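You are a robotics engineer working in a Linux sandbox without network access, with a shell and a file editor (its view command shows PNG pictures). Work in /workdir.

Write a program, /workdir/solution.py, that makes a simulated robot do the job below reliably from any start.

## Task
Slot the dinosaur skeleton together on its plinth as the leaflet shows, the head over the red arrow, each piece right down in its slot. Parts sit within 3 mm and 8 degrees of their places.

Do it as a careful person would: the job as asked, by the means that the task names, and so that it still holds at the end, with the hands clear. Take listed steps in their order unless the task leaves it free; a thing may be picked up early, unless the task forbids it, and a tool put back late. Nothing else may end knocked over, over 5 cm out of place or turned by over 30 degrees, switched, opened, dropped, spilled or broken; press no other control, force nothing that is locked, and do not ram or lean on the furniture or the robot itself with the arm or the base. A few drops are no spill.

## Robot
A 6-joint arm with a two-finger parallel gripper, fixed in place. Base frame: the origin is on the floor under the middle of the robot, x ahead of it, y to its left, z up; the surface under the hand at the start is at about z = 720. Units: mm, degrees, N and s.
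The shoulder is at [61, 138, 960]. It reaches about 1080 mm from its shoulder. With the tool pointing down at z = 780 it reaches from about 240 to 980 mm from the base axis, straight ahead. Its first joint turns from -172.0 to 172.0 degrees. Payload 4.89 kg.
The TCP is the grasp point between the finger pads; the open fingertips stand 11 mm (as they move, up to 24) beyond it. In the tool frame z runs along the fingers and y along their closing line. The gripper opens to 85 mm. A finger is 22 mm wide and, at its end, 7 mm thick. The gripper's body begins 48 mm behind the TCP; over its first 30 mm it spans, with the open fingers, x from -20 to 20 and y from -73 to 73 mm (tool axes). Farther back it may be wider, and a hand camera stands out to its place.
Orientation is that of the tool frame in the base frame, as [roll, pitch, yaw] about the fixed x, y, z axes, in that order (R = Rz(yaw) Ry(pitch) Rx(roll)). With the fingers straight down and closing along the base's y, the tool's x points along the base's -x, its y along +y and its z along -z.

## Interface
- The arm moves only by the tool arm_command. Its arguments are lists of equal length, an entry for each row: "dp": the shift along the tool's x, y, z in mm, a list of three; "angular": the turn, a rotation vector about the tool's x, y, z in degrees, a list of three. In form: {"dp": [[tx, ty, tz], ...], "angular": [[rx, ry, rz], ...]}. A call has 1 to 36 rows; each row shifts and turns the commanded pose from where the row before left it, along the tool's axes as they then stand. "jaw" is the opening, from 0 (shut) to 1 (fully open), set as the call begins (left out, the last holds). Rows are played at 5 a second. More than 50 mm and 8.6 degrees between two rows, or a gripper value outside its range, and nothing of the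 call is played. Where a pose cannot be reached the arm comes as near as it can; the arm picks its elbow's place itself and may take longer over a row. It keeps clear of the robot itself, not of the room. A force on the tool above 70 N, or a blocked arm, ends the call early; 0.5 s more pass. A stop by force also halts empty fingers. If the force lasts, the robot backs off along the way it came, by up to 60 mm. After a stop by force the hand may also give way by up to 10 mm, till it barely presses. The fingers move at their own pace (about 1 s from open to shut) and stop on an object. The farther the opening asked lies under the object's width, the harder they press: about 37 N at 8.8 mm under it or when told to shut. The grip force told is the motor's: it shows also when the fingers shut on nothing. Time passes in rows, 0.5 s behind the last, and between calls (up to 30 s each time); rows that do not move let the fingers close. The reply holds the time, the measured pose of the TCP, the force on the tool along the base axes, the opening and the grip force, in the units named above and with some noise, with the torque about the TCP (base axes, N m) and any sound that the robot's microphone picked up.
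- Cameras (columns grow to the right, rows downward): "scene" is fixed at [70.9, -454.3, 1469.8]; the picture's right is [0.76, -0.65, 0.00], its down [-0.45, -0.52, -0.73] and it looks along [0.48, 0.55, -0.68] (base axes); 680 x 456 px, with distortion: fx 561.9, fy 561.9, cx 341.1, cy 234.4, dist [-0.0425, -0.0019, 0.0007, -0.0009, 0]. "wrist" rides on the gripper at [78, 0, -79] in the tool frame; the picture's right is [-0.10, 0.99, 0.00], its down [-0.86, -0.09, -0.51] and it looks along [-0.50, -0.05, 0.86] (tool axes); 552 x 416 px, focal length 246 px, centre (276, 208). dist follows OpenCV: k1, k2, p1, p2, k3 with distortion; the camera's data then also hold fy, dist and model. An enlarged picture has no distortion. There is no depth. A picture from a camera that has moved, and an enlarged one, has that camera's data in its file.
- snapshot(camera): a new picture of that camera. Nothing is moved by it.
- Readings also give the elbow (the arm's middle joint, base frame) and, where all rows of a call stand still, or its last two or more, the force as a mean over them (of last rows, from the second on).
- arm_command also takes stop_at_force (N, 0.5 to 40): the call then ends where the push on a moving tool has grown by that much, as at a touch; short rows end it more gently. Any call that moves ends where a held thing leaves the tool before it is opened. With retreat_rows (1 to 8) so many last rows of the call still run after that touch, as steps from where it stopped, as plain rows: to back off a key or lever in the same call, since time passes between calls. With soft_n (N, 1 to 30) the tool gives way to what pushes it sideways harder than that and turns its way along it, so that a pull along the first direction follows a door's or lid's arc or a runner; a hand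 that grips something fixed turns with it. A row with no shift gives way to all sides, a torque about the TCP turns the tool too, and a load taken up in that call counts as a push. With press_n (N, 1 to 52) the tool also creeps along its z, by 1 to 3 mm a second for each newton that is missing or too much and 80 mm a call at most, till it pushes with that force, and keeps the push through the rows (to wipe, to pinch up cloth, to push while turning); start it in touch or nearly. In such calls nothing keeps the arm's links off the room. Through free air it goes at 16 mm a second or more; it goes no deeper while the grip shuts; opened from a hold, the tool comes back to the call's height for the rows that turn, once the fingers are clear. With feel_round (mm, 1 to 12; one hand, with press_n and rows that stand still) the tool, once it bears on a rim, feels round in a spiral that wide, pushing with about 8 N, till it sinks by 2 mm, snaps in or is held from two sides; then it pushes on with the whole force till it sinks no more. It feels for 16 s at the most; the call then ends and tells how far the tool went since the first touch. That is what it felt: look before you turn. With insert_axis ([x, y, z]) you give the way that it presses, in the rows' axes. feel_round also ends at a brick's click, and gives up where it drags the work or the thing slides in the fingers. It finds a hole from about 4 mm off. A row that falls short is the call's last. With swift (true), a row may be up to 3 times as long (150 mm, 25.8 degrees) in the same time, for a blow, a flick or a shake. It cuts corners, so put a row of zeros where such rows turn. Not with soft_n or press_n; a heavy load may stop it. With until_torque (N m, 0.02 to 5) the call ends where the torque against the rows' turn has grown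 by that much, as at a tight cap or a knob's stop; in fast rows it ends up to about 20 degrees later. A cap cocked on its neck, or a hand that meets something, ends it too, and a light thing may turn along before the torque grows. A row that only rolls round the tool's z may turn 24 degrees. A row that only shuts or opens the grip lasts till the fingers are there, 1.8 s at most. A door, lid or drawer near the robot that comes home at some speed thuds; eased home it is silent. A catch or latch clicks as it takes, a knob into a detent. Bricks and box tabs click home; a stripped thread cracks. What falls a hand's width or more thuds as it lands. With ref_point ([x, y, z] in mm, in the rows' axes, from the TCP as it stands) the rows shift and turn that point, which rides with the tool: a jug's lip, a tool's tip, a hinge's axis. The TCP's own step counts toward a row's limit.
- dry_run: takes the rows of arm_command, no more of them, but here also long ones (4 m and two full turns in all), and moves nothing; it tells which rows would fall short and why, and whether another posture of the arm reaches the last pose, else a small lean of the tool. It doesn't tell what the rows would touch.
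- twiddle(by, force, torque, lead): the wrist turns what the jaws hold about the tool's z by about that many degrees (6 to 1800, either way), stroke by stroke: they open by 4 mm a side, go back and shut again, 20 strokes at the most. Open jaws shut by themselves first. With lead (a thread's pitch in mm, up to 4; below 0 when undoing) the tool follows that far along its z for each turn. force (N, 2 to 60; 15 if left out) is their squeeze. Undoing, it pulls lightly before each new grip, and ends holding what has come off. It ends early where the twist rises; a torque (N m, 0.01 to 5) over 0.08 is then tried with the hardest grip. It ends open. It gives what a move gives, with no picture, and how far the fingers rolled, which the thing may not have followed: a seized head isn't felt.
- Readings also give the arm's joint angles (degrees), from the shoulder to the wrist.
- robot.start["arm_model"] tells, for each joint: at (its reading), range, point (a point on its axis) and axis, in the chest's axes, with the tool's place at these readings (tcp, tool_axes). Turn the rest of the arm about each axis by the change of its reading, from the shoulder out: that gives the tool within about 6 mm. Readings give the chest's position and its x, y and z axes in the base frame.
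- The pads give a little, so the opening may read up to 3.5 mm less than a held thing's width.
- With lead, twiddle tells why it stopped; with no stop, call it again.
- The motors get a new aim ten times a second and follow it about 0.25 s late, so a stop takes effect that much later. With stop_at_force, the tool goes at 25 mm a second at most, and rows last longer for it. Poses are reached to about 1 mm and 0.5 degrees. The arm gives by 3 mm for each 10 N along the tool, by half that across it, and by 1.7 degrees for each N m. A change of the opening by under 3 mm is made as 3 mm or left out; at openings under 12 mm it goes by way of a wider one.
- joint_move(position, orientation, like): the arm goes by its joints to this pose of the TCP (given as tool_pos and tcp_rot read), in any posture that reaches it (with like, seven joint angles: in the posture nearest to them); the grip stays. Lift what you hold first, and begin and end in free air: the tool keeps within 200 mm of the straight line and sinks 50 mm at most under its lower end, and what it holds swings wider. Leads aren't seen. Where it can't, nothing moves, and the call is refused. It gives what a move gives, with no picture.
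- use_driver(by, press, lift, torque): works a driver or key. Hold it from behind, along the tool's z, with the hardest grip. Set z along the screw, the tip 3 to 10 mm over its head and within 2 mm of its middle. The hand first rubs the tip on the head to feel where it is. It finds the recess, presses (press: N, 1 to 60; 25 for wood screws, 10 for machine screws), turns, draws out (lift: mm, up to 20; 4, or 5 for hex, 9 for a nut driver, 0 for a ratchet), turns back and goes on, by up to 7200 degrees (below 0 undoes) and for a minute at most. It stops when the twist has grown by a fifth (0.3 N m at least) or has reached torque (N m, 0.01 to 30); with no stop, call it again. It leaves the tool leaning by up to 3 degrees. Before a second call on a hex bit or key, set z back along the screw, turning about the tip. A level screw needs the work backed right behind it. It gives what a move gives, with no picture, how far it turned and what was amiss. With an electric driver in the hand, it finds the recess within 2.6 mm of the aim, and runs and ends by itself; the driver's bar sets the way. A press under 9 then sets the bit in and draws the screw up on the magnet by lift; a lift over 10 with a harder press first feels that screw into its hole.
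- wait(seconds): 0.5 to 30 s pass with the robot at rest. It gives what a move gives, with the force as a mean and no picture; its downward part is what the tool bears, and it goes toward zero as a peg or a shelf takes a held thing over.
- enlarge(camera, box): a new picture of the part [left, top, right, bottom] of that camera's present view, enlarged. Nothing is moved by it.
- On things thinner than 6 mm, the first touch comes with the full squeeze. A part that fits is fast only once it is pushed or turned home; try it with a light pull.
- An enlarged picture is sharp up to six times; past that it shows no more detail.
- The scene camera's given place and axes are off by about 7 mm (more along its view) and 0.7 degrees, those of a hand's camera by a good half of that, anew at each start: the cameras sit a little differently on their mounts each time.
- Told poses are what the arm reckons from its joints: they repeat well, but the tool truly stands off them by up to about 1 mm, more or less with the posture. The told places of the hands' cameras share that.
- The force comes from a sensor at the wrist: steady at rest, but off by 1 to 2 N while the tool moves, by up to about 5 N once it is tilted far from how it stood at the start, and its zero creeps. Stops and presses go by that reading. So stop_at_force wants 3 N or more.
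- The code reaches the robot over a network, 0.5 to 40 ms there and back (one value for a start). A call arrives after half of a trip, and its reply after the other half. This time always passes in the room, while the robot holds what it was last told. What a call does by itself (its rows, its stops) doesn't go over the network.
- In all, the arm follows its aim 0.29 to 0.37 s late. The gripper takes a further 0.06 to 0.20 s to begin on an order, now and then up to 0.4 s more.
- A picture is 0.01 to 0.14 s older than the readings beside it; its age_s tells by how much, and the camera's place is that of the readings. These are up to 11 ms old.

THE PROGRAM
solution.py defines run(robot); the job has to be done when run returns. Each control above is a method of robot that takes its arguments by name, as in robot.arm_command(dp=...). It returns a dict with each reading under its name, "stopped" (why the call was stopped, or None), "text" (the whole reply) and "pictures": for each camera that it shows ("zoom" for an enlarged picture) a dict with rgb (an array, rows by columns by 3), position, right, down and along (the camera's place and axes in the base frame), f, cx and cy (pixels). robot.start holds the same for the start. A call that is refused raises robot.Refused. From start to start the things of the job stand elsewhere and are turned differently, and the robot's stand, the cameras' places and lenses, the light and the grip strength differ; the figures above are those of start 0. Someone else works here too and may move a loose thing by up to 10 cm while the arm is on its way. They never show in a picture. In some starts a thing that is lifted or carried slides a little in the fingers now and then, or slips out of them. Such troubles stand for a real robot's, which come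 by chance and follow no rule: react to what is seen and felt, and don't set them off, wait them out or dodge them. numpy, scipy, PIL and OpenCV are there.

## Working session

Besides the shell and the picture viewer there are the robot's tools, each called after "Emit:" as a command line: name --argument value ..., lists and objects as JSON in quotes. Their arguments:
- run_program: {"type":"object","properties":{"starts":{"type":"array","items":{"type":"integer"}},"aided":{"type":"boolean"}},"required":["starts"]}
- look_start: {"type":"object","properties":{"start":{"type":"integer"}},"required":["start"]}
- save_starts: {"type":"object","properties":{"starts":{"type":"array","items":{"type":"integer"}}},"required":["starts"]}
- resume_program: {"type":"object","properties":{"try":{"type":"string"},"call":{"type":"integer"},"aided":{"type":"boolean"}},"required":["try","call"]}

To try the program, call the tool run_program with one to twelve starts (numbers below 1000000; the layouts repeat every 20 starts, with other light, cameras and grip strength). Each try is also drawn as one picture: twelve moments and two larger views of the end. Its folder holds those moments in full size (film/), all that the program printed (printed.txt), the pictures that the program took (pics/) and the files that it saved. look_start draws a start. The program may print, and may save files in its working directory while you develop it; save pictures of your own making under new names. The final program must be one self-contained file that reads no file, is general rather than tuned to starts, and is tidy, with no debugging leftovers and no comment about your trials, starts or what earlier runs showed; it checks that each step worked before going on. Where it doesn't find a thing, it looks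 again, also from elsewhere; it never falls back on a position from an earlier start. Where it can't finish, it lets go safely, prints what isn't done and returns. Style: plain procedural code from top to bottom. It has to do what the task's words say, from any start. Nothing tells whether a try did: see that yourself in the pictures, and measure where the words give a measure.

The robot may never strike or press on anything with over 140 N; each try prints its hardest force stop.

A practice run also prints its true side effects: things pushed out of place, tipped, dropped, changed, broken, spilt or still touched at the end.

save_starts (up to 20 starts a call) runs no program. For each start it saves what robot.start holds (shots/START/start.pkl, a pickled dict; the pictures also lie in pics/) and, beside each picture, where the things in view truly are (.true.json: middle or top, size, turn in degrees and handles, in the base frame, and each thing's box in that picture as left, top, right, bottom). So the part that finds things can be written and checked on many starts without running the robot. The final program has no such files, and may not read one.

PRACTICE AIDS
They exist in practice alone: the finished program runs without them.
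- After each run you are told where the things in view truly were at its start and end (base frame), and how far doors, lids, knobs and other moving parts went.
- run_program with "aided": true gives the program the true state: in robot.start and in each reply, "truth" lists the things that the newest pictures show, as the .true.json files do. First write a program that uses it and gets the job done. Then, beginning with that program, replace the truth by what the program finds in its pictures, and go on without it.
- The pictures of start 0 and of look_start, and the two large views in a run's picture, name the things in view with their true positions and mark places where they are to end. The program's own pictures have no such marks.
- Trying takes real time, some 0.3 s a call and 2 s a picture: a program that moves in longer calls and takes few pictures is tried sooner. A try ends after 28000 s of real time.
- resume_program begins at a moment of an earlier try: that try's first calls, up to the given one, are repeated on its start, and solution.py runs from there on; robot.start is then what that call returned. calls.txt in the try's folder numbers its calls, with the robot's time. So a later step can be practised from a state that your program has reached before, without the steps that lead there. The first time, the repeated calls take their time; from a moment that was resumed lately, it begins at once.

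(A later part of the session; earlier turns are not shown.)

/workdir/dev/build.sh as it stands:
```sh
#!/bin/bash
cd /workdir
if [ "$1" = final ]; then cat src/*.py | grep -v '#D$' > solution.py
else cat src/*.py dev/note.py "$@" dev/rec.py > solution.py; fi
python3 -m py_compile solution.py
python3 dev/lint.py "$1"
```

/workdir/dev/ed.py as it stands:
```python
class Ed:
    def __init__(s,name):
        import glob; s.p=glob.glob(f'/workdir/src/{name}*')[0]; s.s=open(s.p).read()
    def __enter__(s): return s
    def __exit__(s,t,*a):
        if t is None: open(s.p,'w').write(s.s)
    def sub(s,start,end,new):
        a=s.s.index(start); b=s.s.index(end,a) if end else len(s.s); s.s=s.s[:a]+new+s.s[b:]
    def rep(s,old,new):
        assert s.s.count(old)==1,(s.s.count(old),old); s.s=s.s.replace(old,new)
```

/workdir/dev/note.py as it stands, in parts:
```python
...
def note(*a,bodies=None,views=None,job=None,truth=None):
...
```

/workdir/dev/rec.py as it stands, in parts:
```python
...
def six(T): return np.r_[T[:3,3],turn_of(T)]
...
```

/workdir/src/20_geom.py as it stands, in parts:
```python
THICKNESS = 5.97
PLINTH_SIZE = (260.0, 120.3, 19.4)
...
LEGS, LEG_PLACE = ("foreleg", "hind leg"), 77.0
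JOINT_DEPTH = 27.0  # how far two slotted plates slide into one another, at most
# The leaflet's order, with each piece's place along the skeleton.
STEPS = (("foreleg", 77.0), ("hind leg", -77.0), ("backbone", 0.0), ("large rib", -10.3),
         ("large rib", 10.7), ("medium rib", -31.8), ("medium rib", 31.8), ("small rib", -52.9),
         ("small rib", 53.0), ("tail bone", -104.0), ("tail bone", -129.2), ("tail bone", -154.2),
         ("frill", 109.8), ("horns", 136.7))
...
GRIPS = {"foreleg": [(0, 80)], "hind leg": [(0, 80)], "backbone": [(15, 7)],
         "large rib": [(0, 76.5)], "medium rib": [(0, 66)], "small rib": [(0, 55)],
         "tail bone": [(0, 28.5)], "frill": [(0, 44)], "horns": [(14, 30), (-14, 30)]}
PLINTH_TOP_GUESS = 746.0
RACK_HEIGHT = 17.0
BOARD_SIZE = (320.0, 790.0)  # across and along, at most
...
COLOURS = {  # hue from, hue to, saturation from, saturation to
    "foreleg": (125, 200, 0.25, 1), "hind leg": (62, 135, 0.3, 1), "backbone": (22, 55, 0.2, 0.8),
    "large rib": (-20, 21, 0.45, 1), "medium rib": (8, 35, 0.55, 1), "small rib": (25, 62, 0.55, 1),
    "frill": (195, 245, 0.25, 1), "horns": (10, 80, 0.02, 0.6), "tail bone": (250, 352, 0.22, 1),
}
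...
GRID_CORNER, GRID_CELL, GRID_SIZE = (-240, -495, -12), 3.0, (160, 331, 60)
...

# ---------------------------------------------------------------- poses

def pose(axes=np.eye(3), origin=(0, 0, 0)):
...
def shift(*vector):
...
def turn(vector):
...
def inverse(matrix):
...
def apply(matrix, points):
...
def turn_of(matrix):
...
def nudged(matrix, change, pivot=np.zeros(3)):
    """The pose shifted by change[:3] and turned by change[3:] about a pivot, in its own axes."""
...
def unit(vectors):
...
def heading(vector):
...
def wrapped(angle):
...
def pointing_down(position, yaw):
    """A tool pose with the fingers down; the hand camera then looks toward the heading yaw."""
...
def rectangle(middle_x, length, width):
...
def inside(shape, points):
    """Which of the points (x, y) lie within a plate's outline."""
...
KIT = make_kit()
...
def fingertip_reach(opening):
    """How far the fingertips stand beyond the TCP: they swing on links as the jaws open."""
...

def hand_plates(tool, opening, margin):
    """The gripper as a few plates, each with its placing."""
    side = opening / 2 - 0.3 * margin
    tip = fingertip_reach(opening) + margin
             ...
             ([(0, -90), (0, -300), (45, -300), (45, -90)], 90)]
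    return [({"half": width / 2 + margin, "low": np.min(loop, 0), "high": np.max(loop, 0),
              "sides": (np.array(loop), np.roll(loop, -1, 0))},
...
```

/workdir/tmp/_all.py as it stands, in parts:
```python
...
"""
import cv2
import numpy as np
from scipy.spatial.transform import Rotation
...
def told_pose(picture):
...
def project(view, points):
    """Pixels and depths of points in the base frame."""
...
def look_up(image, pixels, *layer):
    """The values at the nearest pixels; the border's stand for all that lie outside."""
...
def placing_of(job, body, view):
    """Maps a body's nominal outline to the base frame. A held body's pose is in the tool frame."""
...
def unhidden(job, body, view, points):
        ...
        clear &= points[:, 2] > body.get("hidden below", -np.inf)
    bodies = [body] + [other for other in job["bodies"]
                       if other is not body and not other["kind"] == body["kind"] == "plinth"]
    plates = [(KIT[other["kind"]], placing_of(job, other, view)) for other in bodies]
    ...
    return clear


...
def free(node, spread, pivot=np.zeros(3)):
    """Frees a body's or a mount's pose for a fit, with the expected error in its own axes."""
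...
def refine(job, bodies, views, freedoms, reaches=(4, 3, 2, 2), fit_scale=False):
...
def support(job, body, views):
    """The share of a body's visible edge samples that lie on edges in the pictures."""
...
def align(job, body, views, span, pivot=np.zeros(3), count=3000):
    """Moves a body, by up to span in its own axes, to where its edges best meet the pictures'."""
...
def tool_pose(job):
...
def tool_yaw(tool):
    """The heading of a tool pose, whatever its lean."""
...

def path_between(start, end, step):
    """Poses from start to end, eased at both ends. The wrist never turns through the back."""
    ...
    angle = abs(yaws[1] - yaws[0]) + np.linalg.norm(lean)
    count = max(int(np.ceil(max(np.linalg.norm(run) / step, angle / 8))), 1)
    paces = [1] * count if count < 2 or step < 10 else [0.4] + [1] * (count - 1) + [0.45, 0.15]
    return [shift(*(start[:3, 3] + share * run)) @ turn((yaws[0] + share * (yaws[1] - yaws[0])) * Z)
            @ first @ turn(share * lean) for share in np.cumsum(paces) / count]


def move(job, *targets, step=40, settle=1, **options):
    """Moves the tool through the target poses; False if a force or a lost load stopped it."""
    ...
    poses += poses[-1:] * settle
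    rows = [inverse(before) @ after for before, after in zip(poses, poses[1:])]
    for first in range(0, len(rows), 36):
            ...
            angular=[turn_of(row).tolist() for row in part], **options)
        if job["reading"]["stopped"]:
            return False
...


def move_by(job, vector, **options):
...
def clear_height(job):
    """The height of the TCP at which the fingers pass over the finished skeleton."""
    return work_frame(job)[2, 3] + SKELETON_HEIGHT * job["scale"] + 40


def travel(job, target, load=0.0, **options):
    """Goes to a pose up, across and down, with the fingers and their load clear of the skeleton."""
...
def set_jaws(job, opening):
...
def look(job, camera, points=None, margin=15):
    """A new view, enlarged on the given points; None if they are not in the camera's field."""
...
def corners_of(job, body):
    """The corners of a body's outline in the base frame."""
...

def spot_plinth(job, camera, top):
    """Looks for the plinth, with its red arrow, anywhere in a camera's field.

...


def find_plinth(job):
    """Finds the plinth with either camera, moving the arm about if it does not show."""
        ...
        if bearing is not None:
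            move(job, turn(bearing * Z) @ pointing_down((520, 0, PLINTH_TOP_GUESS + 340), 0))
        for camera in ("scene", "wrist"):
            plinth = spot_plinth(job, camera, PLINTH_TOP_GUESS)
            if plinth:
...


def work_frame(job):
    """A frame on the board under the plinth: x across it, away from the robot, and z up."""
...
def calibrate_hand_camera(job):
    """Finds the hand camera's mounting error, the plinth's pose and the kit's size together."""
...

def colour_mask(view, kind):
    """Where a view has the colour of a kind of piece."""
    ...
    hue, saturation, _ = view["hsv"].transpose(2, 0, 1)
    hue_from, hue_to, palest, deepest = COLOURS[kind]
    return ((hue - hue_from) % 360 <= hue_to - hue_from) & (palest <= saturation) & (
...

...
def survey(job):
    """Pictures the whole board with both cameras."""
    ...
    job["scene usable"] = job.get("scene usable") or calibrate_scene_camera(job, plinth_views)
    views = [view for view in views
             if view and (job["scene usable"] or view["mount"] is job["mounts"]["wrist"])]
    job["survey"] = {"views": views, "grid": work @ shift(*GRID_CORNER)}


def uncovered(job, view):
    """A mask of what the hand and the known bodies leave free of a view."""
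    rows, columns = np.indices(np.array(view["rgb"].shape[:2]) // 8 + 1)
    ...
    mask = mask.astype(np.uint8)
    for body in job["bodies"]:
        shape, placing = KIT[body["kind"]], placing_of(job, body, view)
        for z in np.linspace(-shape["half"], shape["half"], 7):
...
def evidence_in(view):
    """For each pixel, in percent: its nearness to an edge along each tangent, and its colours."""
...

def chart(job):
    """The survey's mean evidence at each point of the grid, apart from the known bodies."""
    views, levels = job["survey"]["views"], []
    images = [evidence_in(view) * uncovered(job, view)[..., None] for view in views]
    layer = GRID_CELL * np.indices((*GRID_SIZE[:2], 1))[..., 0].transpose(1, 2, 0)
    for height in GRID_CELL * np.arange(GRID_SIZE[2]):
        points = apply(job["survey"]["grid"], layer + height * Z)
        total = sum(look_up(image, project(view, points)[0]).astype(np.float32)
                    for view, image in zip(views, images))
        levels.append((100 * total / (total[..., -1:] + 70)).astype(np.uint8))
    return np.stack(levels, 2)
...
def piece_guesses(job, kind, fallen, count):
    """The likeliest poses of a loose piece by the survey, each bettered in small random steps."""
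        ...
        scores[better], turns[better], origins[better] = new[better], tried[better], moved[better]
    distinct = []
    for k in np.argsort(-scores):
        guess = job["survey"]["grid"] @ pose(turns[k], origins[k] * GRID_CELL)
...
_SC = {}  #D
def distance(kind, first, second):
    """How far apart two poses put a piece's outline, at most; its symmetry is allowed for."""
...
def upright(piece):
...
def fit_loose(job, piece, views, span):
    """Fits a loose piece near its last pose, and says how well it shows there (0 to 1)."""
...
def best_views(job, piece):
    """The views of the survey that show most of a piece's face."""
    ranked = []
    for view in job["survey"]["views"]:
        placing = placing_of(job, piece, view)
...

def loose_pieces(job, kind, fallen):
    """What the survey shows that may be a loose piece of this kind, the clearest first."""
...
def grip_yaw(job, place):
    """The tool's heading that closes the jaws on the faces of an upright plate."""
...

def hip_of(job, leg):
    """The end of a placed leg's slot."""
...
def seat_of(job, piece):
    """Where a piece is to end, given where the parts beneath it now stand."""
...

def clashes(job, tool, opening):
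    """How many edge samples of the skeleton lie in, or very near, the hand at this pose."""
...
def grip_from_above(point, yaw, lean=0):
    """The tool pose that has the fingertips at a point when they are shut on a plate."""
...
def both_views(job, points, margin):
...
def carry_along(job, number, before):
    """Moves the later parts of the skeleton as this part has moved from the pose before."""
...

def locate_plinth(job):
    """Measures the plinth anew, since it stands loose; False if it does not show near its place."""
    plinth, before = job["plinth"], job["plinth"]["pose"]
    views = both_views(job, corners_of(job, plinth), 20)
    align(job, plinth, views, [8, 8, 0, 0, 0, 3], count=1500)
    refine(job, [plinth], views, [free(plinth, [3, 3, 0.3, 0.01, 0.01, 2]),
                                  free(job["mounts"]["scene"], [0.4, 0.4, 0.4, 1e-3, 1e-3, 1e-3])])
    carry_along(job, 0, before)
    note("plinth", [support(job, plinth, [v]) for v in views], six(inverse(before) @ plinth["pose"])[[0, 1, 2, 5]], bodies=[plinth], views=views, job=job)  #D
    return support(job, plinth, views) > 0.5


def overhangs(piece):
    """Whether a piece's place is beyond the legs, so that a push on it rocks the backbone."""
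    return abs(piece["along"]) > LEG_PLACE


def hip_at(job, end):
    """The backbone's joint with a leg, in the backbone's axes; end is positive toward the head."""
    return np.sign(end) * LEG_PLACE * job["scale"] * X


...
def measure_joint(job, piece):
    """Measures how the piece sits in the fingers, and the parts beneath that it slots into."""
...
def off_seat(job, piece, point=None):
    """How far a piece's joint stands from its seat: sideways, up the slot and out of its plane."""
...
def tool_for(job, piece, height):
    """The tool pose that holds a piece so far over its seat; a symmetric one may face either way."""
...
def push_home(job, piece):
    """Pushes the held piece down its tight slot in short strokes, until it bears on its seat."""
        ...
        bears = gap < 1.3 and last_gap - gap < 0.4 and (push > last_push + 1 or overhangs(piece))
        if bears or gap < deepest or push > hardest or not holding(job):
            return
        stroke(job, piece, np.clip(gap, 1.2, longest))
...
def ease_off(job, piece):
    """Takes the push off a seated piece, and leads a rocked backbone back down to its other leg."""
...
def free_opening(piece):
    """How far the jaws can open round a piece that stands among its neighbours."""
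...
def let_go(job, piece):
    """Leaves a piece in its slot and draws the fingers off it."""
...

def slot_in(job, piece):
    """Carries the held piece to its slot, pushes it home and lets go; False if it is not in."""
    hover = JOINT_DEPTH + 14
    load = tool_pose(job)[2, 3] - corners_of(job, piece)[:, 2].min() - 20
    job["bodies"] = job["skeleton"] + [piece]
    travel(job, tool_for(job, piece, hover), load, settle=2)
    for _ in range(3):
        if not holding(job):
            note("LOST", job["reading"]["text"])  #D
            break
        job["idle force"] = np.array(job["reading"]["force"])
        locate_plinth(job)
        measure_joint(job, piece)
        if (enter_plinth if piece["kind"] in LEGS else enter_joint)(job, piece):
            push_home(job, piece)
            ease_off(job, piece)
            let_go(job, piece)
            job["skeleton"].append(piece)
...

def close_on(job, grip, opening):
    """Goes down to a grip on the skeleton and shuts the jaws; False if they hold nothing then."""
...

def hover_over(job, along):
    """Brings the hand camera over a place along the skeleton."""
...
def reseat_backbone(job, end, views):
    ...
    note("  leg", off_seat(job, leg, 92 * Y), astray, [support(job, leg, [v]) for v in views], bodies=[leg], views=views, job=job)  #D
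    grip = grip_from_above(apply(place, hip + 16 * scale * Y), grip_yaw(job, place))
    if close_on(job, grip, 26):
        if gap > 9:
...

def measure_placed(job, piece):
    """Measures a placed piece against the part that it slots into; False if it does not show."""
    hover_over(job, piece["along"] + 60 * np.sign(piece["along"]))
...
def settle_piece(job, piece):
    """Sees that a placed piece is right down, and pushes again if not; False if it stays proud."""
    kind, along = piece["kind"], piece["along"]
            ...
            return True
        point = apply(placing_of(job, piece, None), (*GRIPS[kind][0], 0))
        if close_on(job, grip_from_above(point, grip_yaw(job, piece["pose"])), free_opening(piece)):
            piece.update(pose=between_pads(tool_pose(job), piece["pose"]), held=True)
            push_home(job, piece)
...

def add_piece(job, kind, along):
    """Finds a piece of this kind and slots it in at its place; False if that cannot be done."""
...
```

```bash
cd /workdir && python3 - <<'E'
exec(open('/workdir/dev/ed.py').read())
import re,glob
with Ed('20') as e:
    e.rep('''PLINTH_TOP_GUESS = 746.0
''','''# Where a fallen piece may be pinched by its edges: x, y, the closing line's angle, and the width.
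PINCHES = {"foreleg": [(28.3, 57, 15, 19), (26, 19, 0, 19), (16, 89, 90, 33)],
           "hind leg": [(37.3, 56, 10, 19), (34.6, 19, 0, 19), (14, 89, 90, 33)],
           "backbone": [(0, 17, 90, 35), (42, 13, 81, 36), (-42, 13, 99, 37), (92, 3, 88, 34),
                        (-92, 3, 97, 34)],
           "large rib": [(0, 82, 0, 16), (39, 27, 15, 9)],
           "medium rib": [(0, 71.3, 0, 16), (32.5, 24, 15, 9)],
           "small rib": [(0, 60, 0, 16), (26, 14, 5, 9)],
           "tail bone": [(0, 21, 0, 39), (0, 33, 0, 16), (0, 20, 90, 40)],
           "frill": [(0, 62, 0, 50), (0, 50, 0, 79), (0, 35, 90, 70)],
           "horns": [(0, 48, 0, 51), (0, 8, 0, 29), (19.5, 38, -12, 9)]}
STEEPEST_LEAN = 57.0  # of the tool from the vertical
LANES = (-155.0, 105.0)  # across the board: the ways past the racks and the skeleton
CARRYING_HEIGHT = 30.0
LEAFLET_FOOT = 180.0  # across the board; the leaflet leans back from there
PLINTH_TOP_GUESS = 746.0
''')
    e.sub('def hand_plates','    side = opening','''def plate(loop, thickness):
    return {"half": thickness / 2, "low": np.min(loop, 0), "high": np.max(loop, 0),
            "sides": (np.array(loop), np.roll(loop, -1, 0))}


def hand_plates(tool, opening, margin):
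    """The gripper as a few plates, each with its placing."""
''')
    e.sub('    return [({"half": width / 2',None,'''    return [(plate(loop, width + 2 * margin), tool @ pose(np.c_[way * Y, Z, way * X]))
            for loop, width in parts for way in (1, -1)]


def arm_plates(tool, opening, margin):
    """The gripper, its camera and the arm's wrist as plates, each with its placing."""
    wrist = apply(tool, -242 * Z)
    outward = (wrist - 60 * X)[:2]
    bearing = heading(outward) - np.degrees(np.arcsin(min(131 / np.linalg.norm(outward), 1)))
    left = apply(turn(bearing * Z), Y)
    back = unit(np.cross(left, tool[:3, 2]))
    return hand_plates(tool, opening, margin) + [
        (plate(rectangle(20, 164 + 2 * margin, 40 + 2 * margin), 52 + 2 * margin),
         tool @ shift(0, 0, -100)),
        (plate(rectangle(100, 130, 250), 130),
         pose(np.c_[back, left, np.cross(back, left)], wrist - 65 * left))]
''')
with Ed('30') as e:
    e.rep('''    bodies = [body] + [other for other in job["bodies"]
''','''    bodies = [body] + [other for other in job["skeleton"] + job["loose"]
''')
with Ed('40') as e:
    e.rep('''    paces = [1] * count if count < 2 or step < 10 else [0.4] + [1] * (count - 1) + [0.45, 0.15]
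''','''    slow = step < 10 or (count < 2 and np.linalg.norm(run) < 10)
    paces = [1] * count if slow else [0.4] + [1] * (count - 1) + [0.45, 0.15]
''')
    e.rep('''def move(job, *targets''','''def rows_of(poses):
    steps = [inverse(before) @ after for before, after in zip(poses, poses[1:])]
    return {"dp": [step[:3, 3].tolist() for step in steps],
            "angular": [turn_of(step).tolist() for step in steps]}


def in_reach(job, *targets):
    """Whether the arm could go through these poses."""
    poses = [tool_pose(job)]
    for target in targets:
        path = path_between(poses[-1], target, 40)
        poses += path[::-len(path) // 6][::-1]
    return "would fall short" not in job["robot"].dry_run(**rows_of(poses))["text"]


def move(job, *targets''')
    e.sub('    rows = [inverse(before) @ after','        if job["reading"]["stopped"]','''    for first in range(0, len(poses) - 1, 36):
        job["reading"] = job["robot"].arm_command(**rows_of(poses[first:first + 37]), **options)
''')
with Ed('50') as e:
    e.rep('def find_plinth(job):','def find_plinth(job, top):')
    e.rep('PLINTH_TOP_GUESS + 340','top + 340'); e.rep('camera, PLINTH_TOP_GUESS)','camera, top)')
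with Ed('60') as e:
    e.sub('def colour_mask','    hue_from, hue_to','''def hsv_of(view):
    if "hsv" not in view:
        view["hsv"] = cv2.cvtColor(cv2.GaussianBlur(view["rgb"], (0, 0), 0.8) / 255,
                                   cv2.COLOR_RGB2HSV)
    return view["hsv"].transpose(2, 0, 1)


def colour_mask(view, kind):
    """Where a view has the colour of a kind of piece."""
    hue, saturation, _ = hsv_of(view)
''')
    e.rep('''    job["survey"] = {"views": views, "grid": work @ shift(*GRID_CORNER)}
''','''

def grid_points(job, height):
    """The grid's points, in the base frame, at a height over the board."""
    layer = GRID_CELL * np.indices((*GRID_SIZE[:2], 1))[..., 0].transpose(1, 2, 0)
    return apply(job["work"], layer + (*GRID_CORNER[:2], height))
''')
    e.rep('''    views = [view for view in views
             if view and (job["scene usable"] or view["mount"] is job["mounts"]["wrist"])]''','''    job["survey"] = [view for view in views
                     if view and (job["scene usable"] or view["mount"] is job["mounts"]["wrist"])]''')
    e.rep('''the hand and the known bodies leave''','the hand and the known pieces leave')
    e.rep('    for body in job["bodies"]:\n','    for body in job["skeleton"][1:] + job["loose"]:\n')
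    e.sub('def chart(job)','        levels.append','''def chart(job):
    """The survey's mean evidence at each point of the grid, apart from the known pieces."""
    images = [evidence_in(view) * uncovered(job, view)[..., None] for view in job["survey"]]
    levels = []
    for level in range(GRID_SIZE[2]):
        points = grid_points(job, GRID_CORNER[2] + level * GRID_CELL)
        total = sum(look_up(image, project(view, points)[0]).astype(np.float32)
                    for view, image in zip(job["survey"], images))
''')
    e.sub('    distinct = []\n    for k in np.argsort(-scores)','def distance(','''    places = [job["work"] @ pose(axes, origin * GRID_CELL + GRID_CORNER)
              for axes, origin in zip(turns, origins)]
    return distinct([{"kind": kind, "pose": place, "merit": score / 100, "held": False}
                     for place, score in zip(places, scores)], count)


def distinct(pieces, count):
    """The best few of some guesses at a piece, without those that repeat a better one."""
    kept = []
    for piece in sorted(pieces, key=lambda piece: -piece["merit"]):
        if len(kept) < count and all(distance(piece["kind"], piece["pose"], other["pose"]) > 15
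                                     for other in kept):
            kept.append(piece)
    return kept


''')
    e.rep('for view in job["survey"]["views"]:','for view in job["survey"]:')
    e.sub('def loose_pieces',None,'''def loose_pieces(job, kind, fallen, count):
    """What the survey shows that may be a loose piece of this kind, the clearest first."""
    found = piece_guesses(job, kind, fallen, 30 if fallen else 10)
    for piece in found:
        piece["merit"] = (piece["merit"] + fit_loose(job, piece, best_views(job, piece), 5)) / 2
    return distinct([piece for piece in found if piece["merit"] > 0.55], count)


def take_stock(job):
    """Surveys the board and notes the standing pieces that are still to be slotted in."""
    survey(job)
    job["loose"] = []
    wanted = [kind for kind, _ in STEPS[len(job["skeleton"]) - 1:]]
    for kind in COLOURS:
        if kind in wanted:
            job["loose"] += loose_pieces(job, kind, False, wanted.count(kind))
    note("stock", len(wanted), [p["kind"][:2] + "%.0f" % (100 * p["merit"]) for p in job["loose"]])  #D


def without(bodies, piece):
    return [body for body in bodies if body is not piece]


def inspect(job, piece):
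    """Measures a loose piece from several sides; False, and it is forgotten, if it is not there."""
    middle, ahead = corners_of(job, piece).mean(0), job["work"][:3, 0]
    middle[2] = clear_height(job)
    side = unit(piece["pose"][:3, 2] * (1, 1, 0)) if upright(piece) else job["work"][:3, 1]
    side = 85 * side * np.copysign(1, side @ (tool_pose(job)[:3, 3] - middle))
    outward = 60 * ahead * np.sign(ahead @ (middle - job["work"][:3, 3]))
    job["loose"], piece["views"] = without(job["loose"], piece), []
    for offset in (side, -side) if upright(piece) else (side, outward, -side):
        station = middle + offset - 30 * ahead
        station -= ahead * max(ahead @ (station - job["work"][:3, 3]) - LEAFLET_FOOT - 30, 0)
        travel(job, pointing_down(station, heading(ahead)), settle=2, jaw=1)
        piece["views"] += filter(None, [look(job, "wrist", corners_of(job, piece), margin=20)])
    merit = fit_loose(job, piece, piece["views"], 8) if piece["views"] else 0
    note("inspect", piece["kind"], piece["merit"], merit, six(inverse(job["work"]) @ piece["pose"]), bodies=[piece], views=piece["views"], job=job)  #D
    if merit > 0.62:
        job["loose"].append(piece)
    return merit > 0.62


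def find_piece(job, kind, lost):
    """A loose piece of this kind, measured from close by; one that was lost is sought first."""
    for look_again in (lost, True, True):
        strays = []
        if look_again:
            take_stock(job)
            strays = loose_pieces(job, kind, True, 3)
        known = [piece for piece in job["loose"] if piece["kind"] == kind]
        for piece in strays + known if lost else known + strays:
            if inspect(job, piece):
                return piece
    return None
''')
with Ed('70') as e:
    e.sub('# -----','def hip_of','''# ---------------------------------------------------------------- planning grips and ways

''')
    e.sub('def clashes(job',None,'''def map_surroundings(job, piece):
    """Notes points on all that stands round a piece, and the board's largest free spots."""
    ground, dark, seen = grid_points(job, 8), 0, 0
    for view in job["survey"]:
        _, saturation, value = hsv_of(view)
        pixels, shows = project(view, ground)[0], uncovered(job, view)
        dark = dark + look_up(shows * (saturation < 0.3) * (value < 0.45), pixels)
        seen = seen + look_up(shows, pixels)
    inset = (np.array(BOARD_SIZE) / 2 - abs(apply(inverse(job["work"]), ground)[..., :2])).min(2)
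    racks = ((2 * dark < seen) & (inset > 22)).astype(np.uint8)
    racks = cv2.morphologyEx(racks, cv2.MORPH_OPEN, np.ones((3, 3))) > 0
    leaflet = [(LEAFLET_FOOT + z / 2, y, z) for y in range(-340, 341, 12) for z in range(30, 270, 12)]
    points = [ground[::2, ::2][racks[::2, ::2]], apply(job["work"], leaflet)]
    for body in without(job["skeleton"] + job["loose"], piece):
        shape = KIT[body["kind"]]
        points.append(apply(placing_of(job, body, None),
                            np.vstack([shape["edges"][::3, 0], shape["face"] + shape["half"] * Z])))
    job["obstacles"], job["spots"] = np.vstack(points), []
    room = cv2.distanceTransform(((2 * dark > seen) & (inset > 0)).astype(np.uint8), cv2.DIST_L2, 3)
    for _ in range(3):
        job["spots"].append(ground.reshape(-1, 3)[room.argmax()] - 8 * Z)
        room[np.linalg.norm(ground - job["spots"][-1], axis=2) < 120] = 0


def clashes(job, plates, floor):
    """How many obstacle points lie in these plates; reaching under the floor counts as many."""
    count = 0
    for shape, placing in plates:
        points = job["obstacles"]
        points = points[abs(points @ placing[:3, 2] - placing[:3, 3] @ placing[:3, 2]) < shape["half"]]
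        local = apply(inverse(placing), points)[:, :2]
        count += inside(shape, local[((local > shape["low"]) & (local < shape["high"])).all(1)]).sum()
        lowest = (shape["sides"][0] @ placing[2, :2]).min() - shape["half"] * abs(placing[2, 2])
        count += 200 * (placing[2, 3] + lowest < floor)
    return count


def lean_of(tool):
    return np.degrees(np.arccos(np.clip(-tool[2, 2], -1, 1)))


def awkwardness(job, piece, grip, place):
    """What speaks against having the hand at this grip while the piece rests at a place."""
    tool = place @ inverse(grip["held"])
    yaw = abs(wrapped(tool_yaw(tool) - heading(job["work"][:3, 0])))
    if lean_of(tool) > STEEPEST_LEAN or yaw > 135:
        return np.inf
    lowest = corners_of(job, dict(piece, pose=place, held=False))[:, 2].min()
    floor, back = min(job["work"][2, 3] - 5, lowest - 8), tool @ shift(0, 0, -grip["approach"])
    stages = (tool, back, shift(0, 0, 40) @ back, shift(0, 0, 80) @ back)
    return yaw / 100 + sum(clashes(job, arm_plates(stage, grip["opening"], 2), floor)
                           for stage in stages)


def squared(place):
    """The upright axes that are nearest to a standing piece's."""
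    return turn((heading(place[:3, 2]) + 90) * Z) @ turn(90 * X)


def between_pads(tool, place):
    """A piece's pose in the tool frame once the pads have squared and centred it."""
    held = inverse(tool) @ place
    normal, up = Y * np.sign(held[1, 2]), unit(held[:3, 1] * (1, 0, 1))
    return pose(np.c_[np.cross(up, normal), up, normal], held[:3, 3] * (1, 0, 1))


def face_grips(job, piece):
    """The grips on a piece's faces, from its top, with which it can be slotted in.

    A backbone that lies flat, with room beneath, is tipped up by the lower finger as the jaws shut.
    """
    kind, place, scale, openings = piece["kind"], piece["pose"], job["scale"], (22, 13)
    short = np.degrees(np.arccos(min(place[2, 1], 1))) - STEEPEST_LEAN + 1
    if kind == "backbone" and 0 < short < 40:
        tipping = np.array([0, 0, 0, short * np.sign(place[2, 2]), 0, 0])
        place, openings = nudged(place, tipping, -12 * scale * Y), (22 + 1.4 * short,)
    axes = squared(place) if upright(piece) else pose(place[:3, :3])
    grips = []
    for (x, y), lean, way, opening in product(GRIPS[kind], (0, -15, 15, -30, 30), (1, -1), openings):
        tool = (shift(*apply(place, (x * scale, y * scale, 0))) @ axes @ turn(lean * Z)
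                @ pose(np.c_[way * X, way * Z, -Y]) @ shift(0, 0, -fingertip_reach(THICKNESS)))
        grips.append({"held": inverse(tool) @ piece["pose"], "pinch": False, "width": THICKNESS,
                      "opening": opening, "approach": (KIT[kind]["high"][1] - y) * scale + 10,
                      "cost": abs(lean) / 10 + 4 * (opening < 22)})
    return grips


def edge_grips(job, piece):
    """The pinches on a fallen piece's edges, with the pads' low corners at its lower face."""
    kind, scale, grips = piece["kind"], job["scale"], []
    normal, pinches = np.copysign(1, piece["pose"][2, 2]) * Z, PINCHES[kind]
    if kind != "backbone":
        pinches = pinches + [(-x, y, -angle, width) for x, y, angle, width in pinches if x]
    leans = (0, 20, -20, 35, -35, 48, -48, 65, -65, 85, -85)
    for pinch, lean, way in product(pinches, leans, (1, -1)):
        x, y, angle, width = pinch
        closing = way * apply(turn(angle * Z), X)
        fingers = apply(turn(lean * closing), -normal)
        side = np.cross(closing, fingers)
        side *= np.copysign(1, side @ normal)
        tips = np.array([x, y, 0]) * scale + min(abs(lean) / 3.5, 10) * side * (1, 1, 0)
        tips += (11 * side @ normal - 2.3) * normal
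        tool = pose(np.c_[np.cross(closing, fingers), closing, fingers], tips)
        grips.append({"held": inverse(tool @ shift(0, 0, -fingertip_reach(width * scale))),
                      "pinch": True, "width": width * scale, "opening": min(width * scale + 11, 85),
                      "approach": 30, "cost": 8 + pinches.index(pinch) % len(PINCHES[kind])})
    return grips


def resting_places(job, kind):
    """Where a piece can be put down for a better grip, each with a cost.

    A cross piece is stood on a free spot, or else laid flat there. The backbone is too long for
    that: it is laid across the legs.
    """
    shape, scale, axes = KIT[kind], job["scale"], pose(job["work"][:3, :3])
    lying = [shift(0, 0, shape["half"] * scale) @ turn(angle * Y)
             @ shift(*-shape["face"].mean(0) * scale) for angle in (0, 180)]
    if kind == "backbone":
        tops = [apply(placing_of(job, leg, None), KIT[leg["kind"]]["high"][1] * Y)
                for leg in job["skeleton"][1:3]]
        bed = shift(*np.mean(tops, 0)) @ pose(work_frame(job)[:3, :3]) @ turn(90 * Z)
        return [(0, bed @ posture @ shift(shape["face"][:, 0].mean() + 12, 0, 0)) for posture in lying]
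    postures = [(0, turn(yaw * Z) @ turn(90 * X)) for yaw in range(0, 360, 45)]
    postures += [(15, turn(yaw * Z) @ posture) for yaw in (90, -90) for posture in lying]
    return [(cost, shift(*spot) @ axes @ posture) for spot in job["spots"] for cost, posture in postures]


def best_places(job, piece, grip):
    """The few best resting places for a piece in this grip, each with a cost."""
    places = [(cost + awkwardness(job, piece, grip, place) + lean_of(place @ inverse(grip["held"])) / 40, place)
              for cost, place in resting_places(job, piece["kind"])]
    return [entry for entry in sorted(places, key=lambda entry: entry[0])[:3] if entry[0] < 100]


def plan_grip(job, piece):
    """The best grip on a loose piece, with a resting place if it is a pinch; None if none will do."""
    map_surroundings(job, piece)
    plans = []
    for grip in face_grips(job, piece) + edge_grips(job, piece):
        if upright(piece) and any(cost < grip["cost"] for cost, _ in plans):
            continue
        grip["tool"] = piece["pose"] @ inverse(grip["held"])
        cost = grip["cost"] + awkwardness(job, piece, grip, piece["pose"])
        cost += 12 * sum(distance("horns", grip["tool"], tool) < 10 for tool in job["failed grips"])
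        if cost < 150:
            places = best_places(job, piece, grip) if grip["pinch"] else [(0, None)]
            plans += [(cost + extra, dict(grip, place=place)) for extra, place in places]
    for cost, grip in sorted(plans, key=lambda plan: plan[0])[:40]:
        held = dict(piece, pose=grip["held"])
        end = grip["place"] @ inverse(grip["held"]) if grip["pinch"] else tool_for(job, held, HOVER)
        note("plan", cost, grip["pinch"], grip["width"], grip["opening"], "lean", lean_of(grip["tool"]), lean_of(end), "yaw", tool_yaw(grip["tool"]), tool_yaw(end), apply(inverse(job["work"]), end[:3, 3]))  #D
        if in_reach(job, grip["tool"], shift(0, 0, 80) @ grip["tool"], shift(0, 0, 80) @ end, end):
            return grip
    return None


def low_route(job, piece, start, end):
    """Tool poses that carry a held piece from start to end, as low as the things about allow."""
    shape, scale, board = KIT[piece["kind"]], job["scale"], job["work"][2, 3]
    size, middle = (shape["high"] - shape["low"]) * scale, (shape["high"] + shape["low"]) * scale / 2
    load = plate(rectangle(0, *(size + 14)) + middle, THICKNESS + 12)
    outline = apply(piece["pose"], np.insert(shape["outline"] * scale, 2, 0, 1))

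    def crowding(tool):
        plates = arm_plates(tool, piece["width"], 4) + [(load, tool @ piece["pose"])]
        return clashes(job, plates, board)

    def at_height(tool, height):
        return shift(0, 0, board + height - apply(tool, outline)[:, 2].min()) @ tool

    def in_lane(tool, lane):
        across = apply(inverse(job["work"]) @ tool, outline)[:, 0].mean()
        return shift(*(lane - across) * job["work"][:3, 0]) @ tool

    ways = [[start, in_lane(start, lane), in_lane(end, lane), in_lane(end, max(lane, -105)), end]
            for lane in LANES]
    if abs((end - start)[:3, 3] @ job["work"][:3, 1]) < 120 or piece["kind"] == "backbone":
        ways.append([start, pose(start[:3, :3], end[:3, 3]), end])
    routes = []
    for way in ways:
        cost, poses, allowed = 0, [start], crowding(start)
        for first, last in zip(way, way[1:]):
            path = path_between(*(at_height(tool, CARRYING_HEIGHT) for tool in (first, last)), 9, 3)
            rise = max(start[2, 3] - path[0][2, 3], 0) if first is start else 0
            for tool in path:
                while crowding(shift(0, 0, rise) @ tool) > allowed and rise < 200:
                    rise += 6
            corners = [at_height(tool, CARRYING_HEIGHT + rise) for tool in (first, last)]
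            cost += len(path) * (1 + rise / 30) ** 2
            cost += 20 * sum(map(crowding, path_between(poses[-1], corners[0], 30)))
            poses, allowed = poses + corners, crowding(corners[1])
        routes.append((cost, poses + [end]))
    poses = min(routes, key=lambda route: route[0])[1]
    note("route", [c for c, _ in routes], [apply(inverse(job["work"]) @ t, outline).min(0)[2].round() for t in poses[1:-1:2]])  #D
    return [tool for before, tool in zip(poses, poses[1:]) if distance("horns", before, tool) > 0.5]


# ---------------------------------------------------------------- taking and putting down

def holding(job, piece):
    return -4 < job["reading"]["opening"] - piece["width"] < (3 if piece["width"] < 7 else 6)


def still_there(job, piece):
    """Looks at a piece from just over it, and betters its pose by that view."""
    view = look(job, "wrist", corners_of(job, piece))
    if not view:
        return False
    refine(job, [piece], piece["views"] + [view], [free(piece, [2, 1, 2, 1, 2, 0.7])], (6, 4, 2))
    seen = dict(piece)
    job["loose"] = without(job["loose"], piece)
    refine(job, [seen], [view], [free(seen, [1, 1, 1, 1, 1, 0.7])], (6, 4, 2))
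    shows = support(job, seen, [view]) > 0.3
    note("seen", support(job, seen, [view]), distance(piece["kind"], seen["pose"], piece["pose"]), bodies=[seen], views=[view], job=job)  #D
    job["loose"].append(piece)
    return shows


def grasp(job, piece, grip):
    """Brings the fingers round a loose piece and shuts them; False if they do not hold it then."""
    back = shift(0, 0, -grip["approach"])
    travel(job, grip["tool"] @ back, settle=2, jaw=grip["opening"] / 85)
    if not still_there(job, piece):
        return False
    tool = pose(grip["tool"][:3, :3], (piece["pose"] @ inverse(grip["held"]))[:3, 3])
    if grip["pinch"]:
        swing = fingertip_reach(grip["width"]) - fingertip_reach(grip["opening"])
        arrived = move(job, tool @ shift(0, 0, swing - 3), step=3, stop_at_force=4)
        if arrived:
            touched = not move(job, tool @ shift(0, 0, swing + 3), step=0.7, stop_at_force=3)
            note("  touch", touched, six(inverse(tool) @ tool_pose(job)), job["reading"]["force"])  #D
            move(job, tool_pose(job) @ shift(0, 0, -swing - touched))
    else:
        arrived = move(job, tool @ back, tool, step=5, stop_at_force=6)
    if arrived:
        set_jaws(job, 0)
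    piece["width"] = grip["width"]
    note("grip", job["reading"]["opening"], job["reading"]["gripper_force"], job["reading"]["force"], six(inverse(tool) @ tool_pose(job)))  #D
    if arrived and holding(job, piece):
        return True
    job["failed grips"].append(tool)
    set_jaws(job, grip["opening"])
    move(job, tool @ back, step=8)
    return False


def fetch(job, piece, grip):
    """Takes a loose piece and carries it over its slot or resting place; False if it is not there."""
    held = grip["held"] if grip["pinch"] else between_pads(grip["tool"], piece["pose"])
    carried = dict(piece, pose=held, width=grip["width"])
    if grip["pinch"]:
        end = shift(0, 0, CARRYING_HEIGHT) @ grip["place"] @ inverse(held)
    else:
        end = tool_for(job, carried, HOVER)
    rest = piece["pose"]
    lift = max(job["work"][2, 3] + CARRYING_HEIGHT - corners_of(job, piece)[:, 2].min(), 12)
    route = low_route(job, carried, shift(0, 0, lift) @ grip["tool"], end)
    if not grasp(job, piece, grip):
        return False
    tool = tool_pose(job)
    held = inverse(tool) @ piece["pose"] if grip["pinch"] else between_pads(tool, piece["pose"])
    piece.update(pose=held, held=True)
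    if move_by(job, lift * Z, step=8) and holding(job, piece):
        move(job, *route, settle=2)
    note("lift", job["reading"]["opening"], apply(inverse(job["work"]), tool_pose(job)[:3, 3]), (job["reading"]["stopped"] or "")[:60])  #D
    if not holding(job, piece):
        piece.update(pose=rest, held=False)
    return piece["held"]


def put_down(job, piece, place, opening):
    """Lowers the held piece onto its resting place and lets go."""
    views, pads = both_views(job, corners_of(job, piece), 20), apply(inverse(piece["pose"]), 20 * Z)
    _b = piece["pose"]  #D
    spans = np.array([3, 3, 3, 8, 2, 3] if piece["kind"] == "backbone" else [3, 3, 3, 8, 6, 10])
    align(job, piece, views, spans, pads)
    refine(job, [piece], views, [free(piece, spans / 2, pads)], (6, 4, 3, 2, 2))
    note("inhand", [support(job, piece, [v]) for v in views], six(inverse(_b) @ piece["pose"]), bodies=[piece], views=views, job=job)  #D
    tool = place @ inverse(piece["pose"])
    if move(job, shift(0, 0, 4) @ tool, step=4, stop_at_force=4):
        move(job, shift(0, 0, -4) @ tool, step=0.6, stop_at_force=3)
    note("down", (tool_pose(job) - tool)[:3, 3], turn_of(inverse(tool) @ tool_pose(job)), job["reading"]["force"])  #D
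    piece.update(pose=tool_pose(job) @ piece["pose"], held=False)
    set_jaws(job, opening)
    move(job, tool_pose(job) @ shift(0, 0, -45), step=8)
''')
with Ed('00') as e:
    e.rep('import cv2\n','from itertools import product\n\nimport cv2\n')
with Ed('20') as e:
    e.rep('''at most
# The leaflet''','''at most
HOVER = JOINT_DEPTH + 14  # how far over its seat a piece is held to be measured
# The leaflet''')
with Ed('80') as e:
    e.rep('''def locate_plinth(job):
    """Measures the plinth anew, since it stands loose; False if it does not show near its place."""''','''def track_plinth(job):
    """Measures the plinth anew; False if it does not show near its place."""''')
    e.rep('''def overhangs(piece):''','''def locate_plinth(job):
    """Follows the plinth, which stands loose, and seeks it if it has gone; False if it is not found.

    The tool ends where it stood against the plinth.
    """
    plinth, scale, scene = job["plinth"], job["scale"], job["mounts"]["scene"]["pose"]
    station, height = inverse(plinth["pose"]) @ tool_pose(job), plinth["pose"][2, 3]
    if track_plinth(job):
        return True
    job["mounts"]["scene"]["pose"] = scene
    travel(job, job["work"] @ pointing_down((0, 0, 320), 0), load=110, settle=2)
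    found = find_plinth(job, height + scale * PLINTH_SIZE[2] / 2)
    job["scale"], before = scale, plinth["pose"]
    if found:
        plinth["pose"] = shift(*found["pose"][:2, 3], height) @ turn(heading(found["pose"][:3, 0]) * Z)
        carry_along(job, 0, before)
    travel(job, plinth["pose"] @ station, load=110, settle=2)
    return track_plinth(job)


def overhangs(piece):''')
    e.rep('or not holding(job):\n            return','or not holding(job, piece):\n            return')
    e.sub('def slot_in','# -------------------------------------------------------------','''def slot_in(job, piece):
    """Pushes the piece that is held over its slot home and lets go; False if it does not go in."""
    for _ in range(3):
        if not (holding(job, piece) and locate_plinth(job)):
            break
        job["idle force"] = np.array(job["reading"]["force"])
        measure_joint(job, piece)
        if (enter_plinth if piece["kind"] in LEGS else enter_joint)(job, piece):
            push_home(job, piece)
            ease_off(job, piece)
            let_go(job, piece)
            return True
        move(job, tool_for(job, piece, HOVER), step=5, settle=2)
    return False


''')
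    e.sub('def close_on','def hover_over','''def grip_from_above(job, piece, point):
    """The tool pose with the fingertips on the faces of a placed piece, at a point in its axes."""
    ahead = heading(job["work"][:3, 0])
    yaw = ahead + wrapped(2 * (heading(piece["pose"][:3, 2]) + 90 - ahead)) / 2
    return pointing_down(apply(piece["pose"], point) + fingertip_reach(THICKNESS) * Z, yaw)


def close_on(job, piece, grip, opening):
    """Goes down to a grip on a placed piece and shuts the jaws; False if they do not hold it then."""
    travel(job, grip @ shift(0, 0, -40), settle=2, jaw=opening / 85)
    job["idle force"], piece["width"] = np.array(job["reading"]["force"]), THICKNESS
    if move(job, grip, step=3, stop_at_force=5):
        set_jaws(job, 0)
    note("  regrip", job["reading"]["opening"], job["reading"]["force"])  #D
    if holding(job, piece):
        return True
    set_jaws(job, opening)
    move(job, grip @ shift(0, 0, -45), step=8, settle=2)
    return False


''')
    e.rep('grip_from_above(apply(place, hip + 16 * scale * Y), grip_yaw(job, place))','grip_from_above(job, backbone, hip + 16 * scale * Y)')
    e.rep('close_on(job, grip, 26)','close_on(job, backbone, grip, 26)')
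    e.rep('''        measure_placed(job, piece)
''','''        if not measure_placed(job, piece):
            return False
''')
    e.rep('''        point = apply(placing_of(job, piece, None), (*GRIPS[kind][0], 0))
        if close_on(job, grip_from_above(point, grip_yaw(job, piece["pose"])), free_opening(piece)):
''','''        grip = grip_from_above(job, piece, np.append(GRIPS[kind][0], 0) * job["scale"])
        if close_on(job, piece, grip, free_opening(piece)):
''')
    e.rep('and pushes again if not; False if it stays proud."""','and pushes again if not; False if it is not then."""')
with Ed('90') as e:
    e.sub('def add_piece',None,'''def engaged(job, piece):
    """Whether a piece that was found loose stands in its own slot."""
    aside, gap, astray = off_seat(job, piece)
    near = distance(piece["kind"], piece["pose"], seat_of(job, piece)) < gap + 12
    return near and gap < 20 and np.hypot(aside, astray) < 4


def handle(job, piece):
    """Slots a loose piece in, or else puts it where it can be taken better; True if it is in."""
    grip = plan_grip(job, piece)
    if not (grip and fetch(job, piece, grip)):
        return False
    if grip["pinch"]:
        put_down(job, piece, grip["place"], grip["opening"])
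        return False
    if slot_in(job, piece):
        return True
    if holding(job, piece):
        place = parking_place(job, piece)
        over = shift(0, 0, CARRYING_HEIGHT) @ place @ inverse(piece["pose"])
        move(job, *low_route(job, piece, tool_pose(job), over), settle=2)
        put_down(job, piece, place, 22)
    else:
        piece.update(pose=tool_pose(job) @ piece["pose"], held=False)
    return False


def parking_place(job, piece):
    """A free place on the board for a piece that is held upright over the skeleton."""
    spot = apply(job["work"], -125 * X) if piece["kind"] == "backbone" else job["spots"][0]
    foot = KIT[piece["kind"]]["low"][1] * job["scale"]
    return shift(*spot - foot * Z) @ squared(tool_pose(job) @ piece["pose"])


def add_piece(job, kind, along):
    """Finds a piece of this kind and slots it in at its place; False if that cannot be done."""
    piece, job["failed grips"] = None, []
    for _ in range(12):
        if not (piece and inspect(job, piece)):
            piece = find_piece(job, kind, lost=piece is not None)
        if not piece:
            return False
        piece["along"] = along
        in_its_slot = engaged(job, piece)
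        if in_its_slot or handle(job, piece):
            job["loose"] = without(job["loose"], piece)
            job["skeleton"].append(piece)
            seen_home = in_its_slot and kind != "backbone" and off_seat(job, piece)[1] < 1.5
            if settle_piece(job, piece) or seen_home:
                return True
            job["skeleton"].pop()
    return False


def set_up(job):
    """Finds the plinth, calibrates the cameras on it and finds the pieces; False if that fails."""
    for _ in range(3):
        job.update(scale=1.0, mounts={"wrist": {"pose": pose()}, "scene": {"pose": pose()}})
        job["plinth"] = find_plinth(job, PLINTH_TOP_GUESS)
        if job["plinth"] and calibrate_hand_camera(job):
            job.update(work=work_frame(job), skeleton=[job["plinth"]])
            take_stock(job)
            note("scale", 1000 * job["scale"], "permille", job["scene usable"], six(job["plinth"]["pose"]))  #D
            return True
        move(job, pointing_down((450, 0, PLINTH_TOP_GUESS + 340), 0))
    return False


def run(robot):
    job = {"robot": robot, "reading": robot.start, "skeleton": [], "loose": []}
    globals()["JOB"] = job  #D
    job["hand camera"] = inverse(tool_pose(job)) @ told_pose(robot.start["pictures"]["wrist"])
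    if not set_up(job):
        print("Not done: the plinth could not be found and measured, so no piece is slotted in.")
        return
    for number, (kind, along) in enumerate(STEPS):
        if not add_piece(job, kind, along):
            print("Not slotted in:", ", ".join(kind for kind, _ in STEPS[number:]))
            break
    move_by(job, (clear_height(job) + 60 - tool_pose(job)[2, 3]) * Z)
''')
with Ed('40') as e:
    e.rep('def path_between(start, end, step):','def path_between(start, end, step, twist=8):')
    e.rep('angle / 8)','angle / twist)')
    e.rep('work_frame(job)[2, 3]','job["work"][2, 3]')
for n in('60','80'):
    with Ed(n) as e: e.s=e.s.replace('work_frame(job)','job["work"]')
E
dev/build.sh; grep -n '"bodies"' src/*
```

```text
(no output)
```

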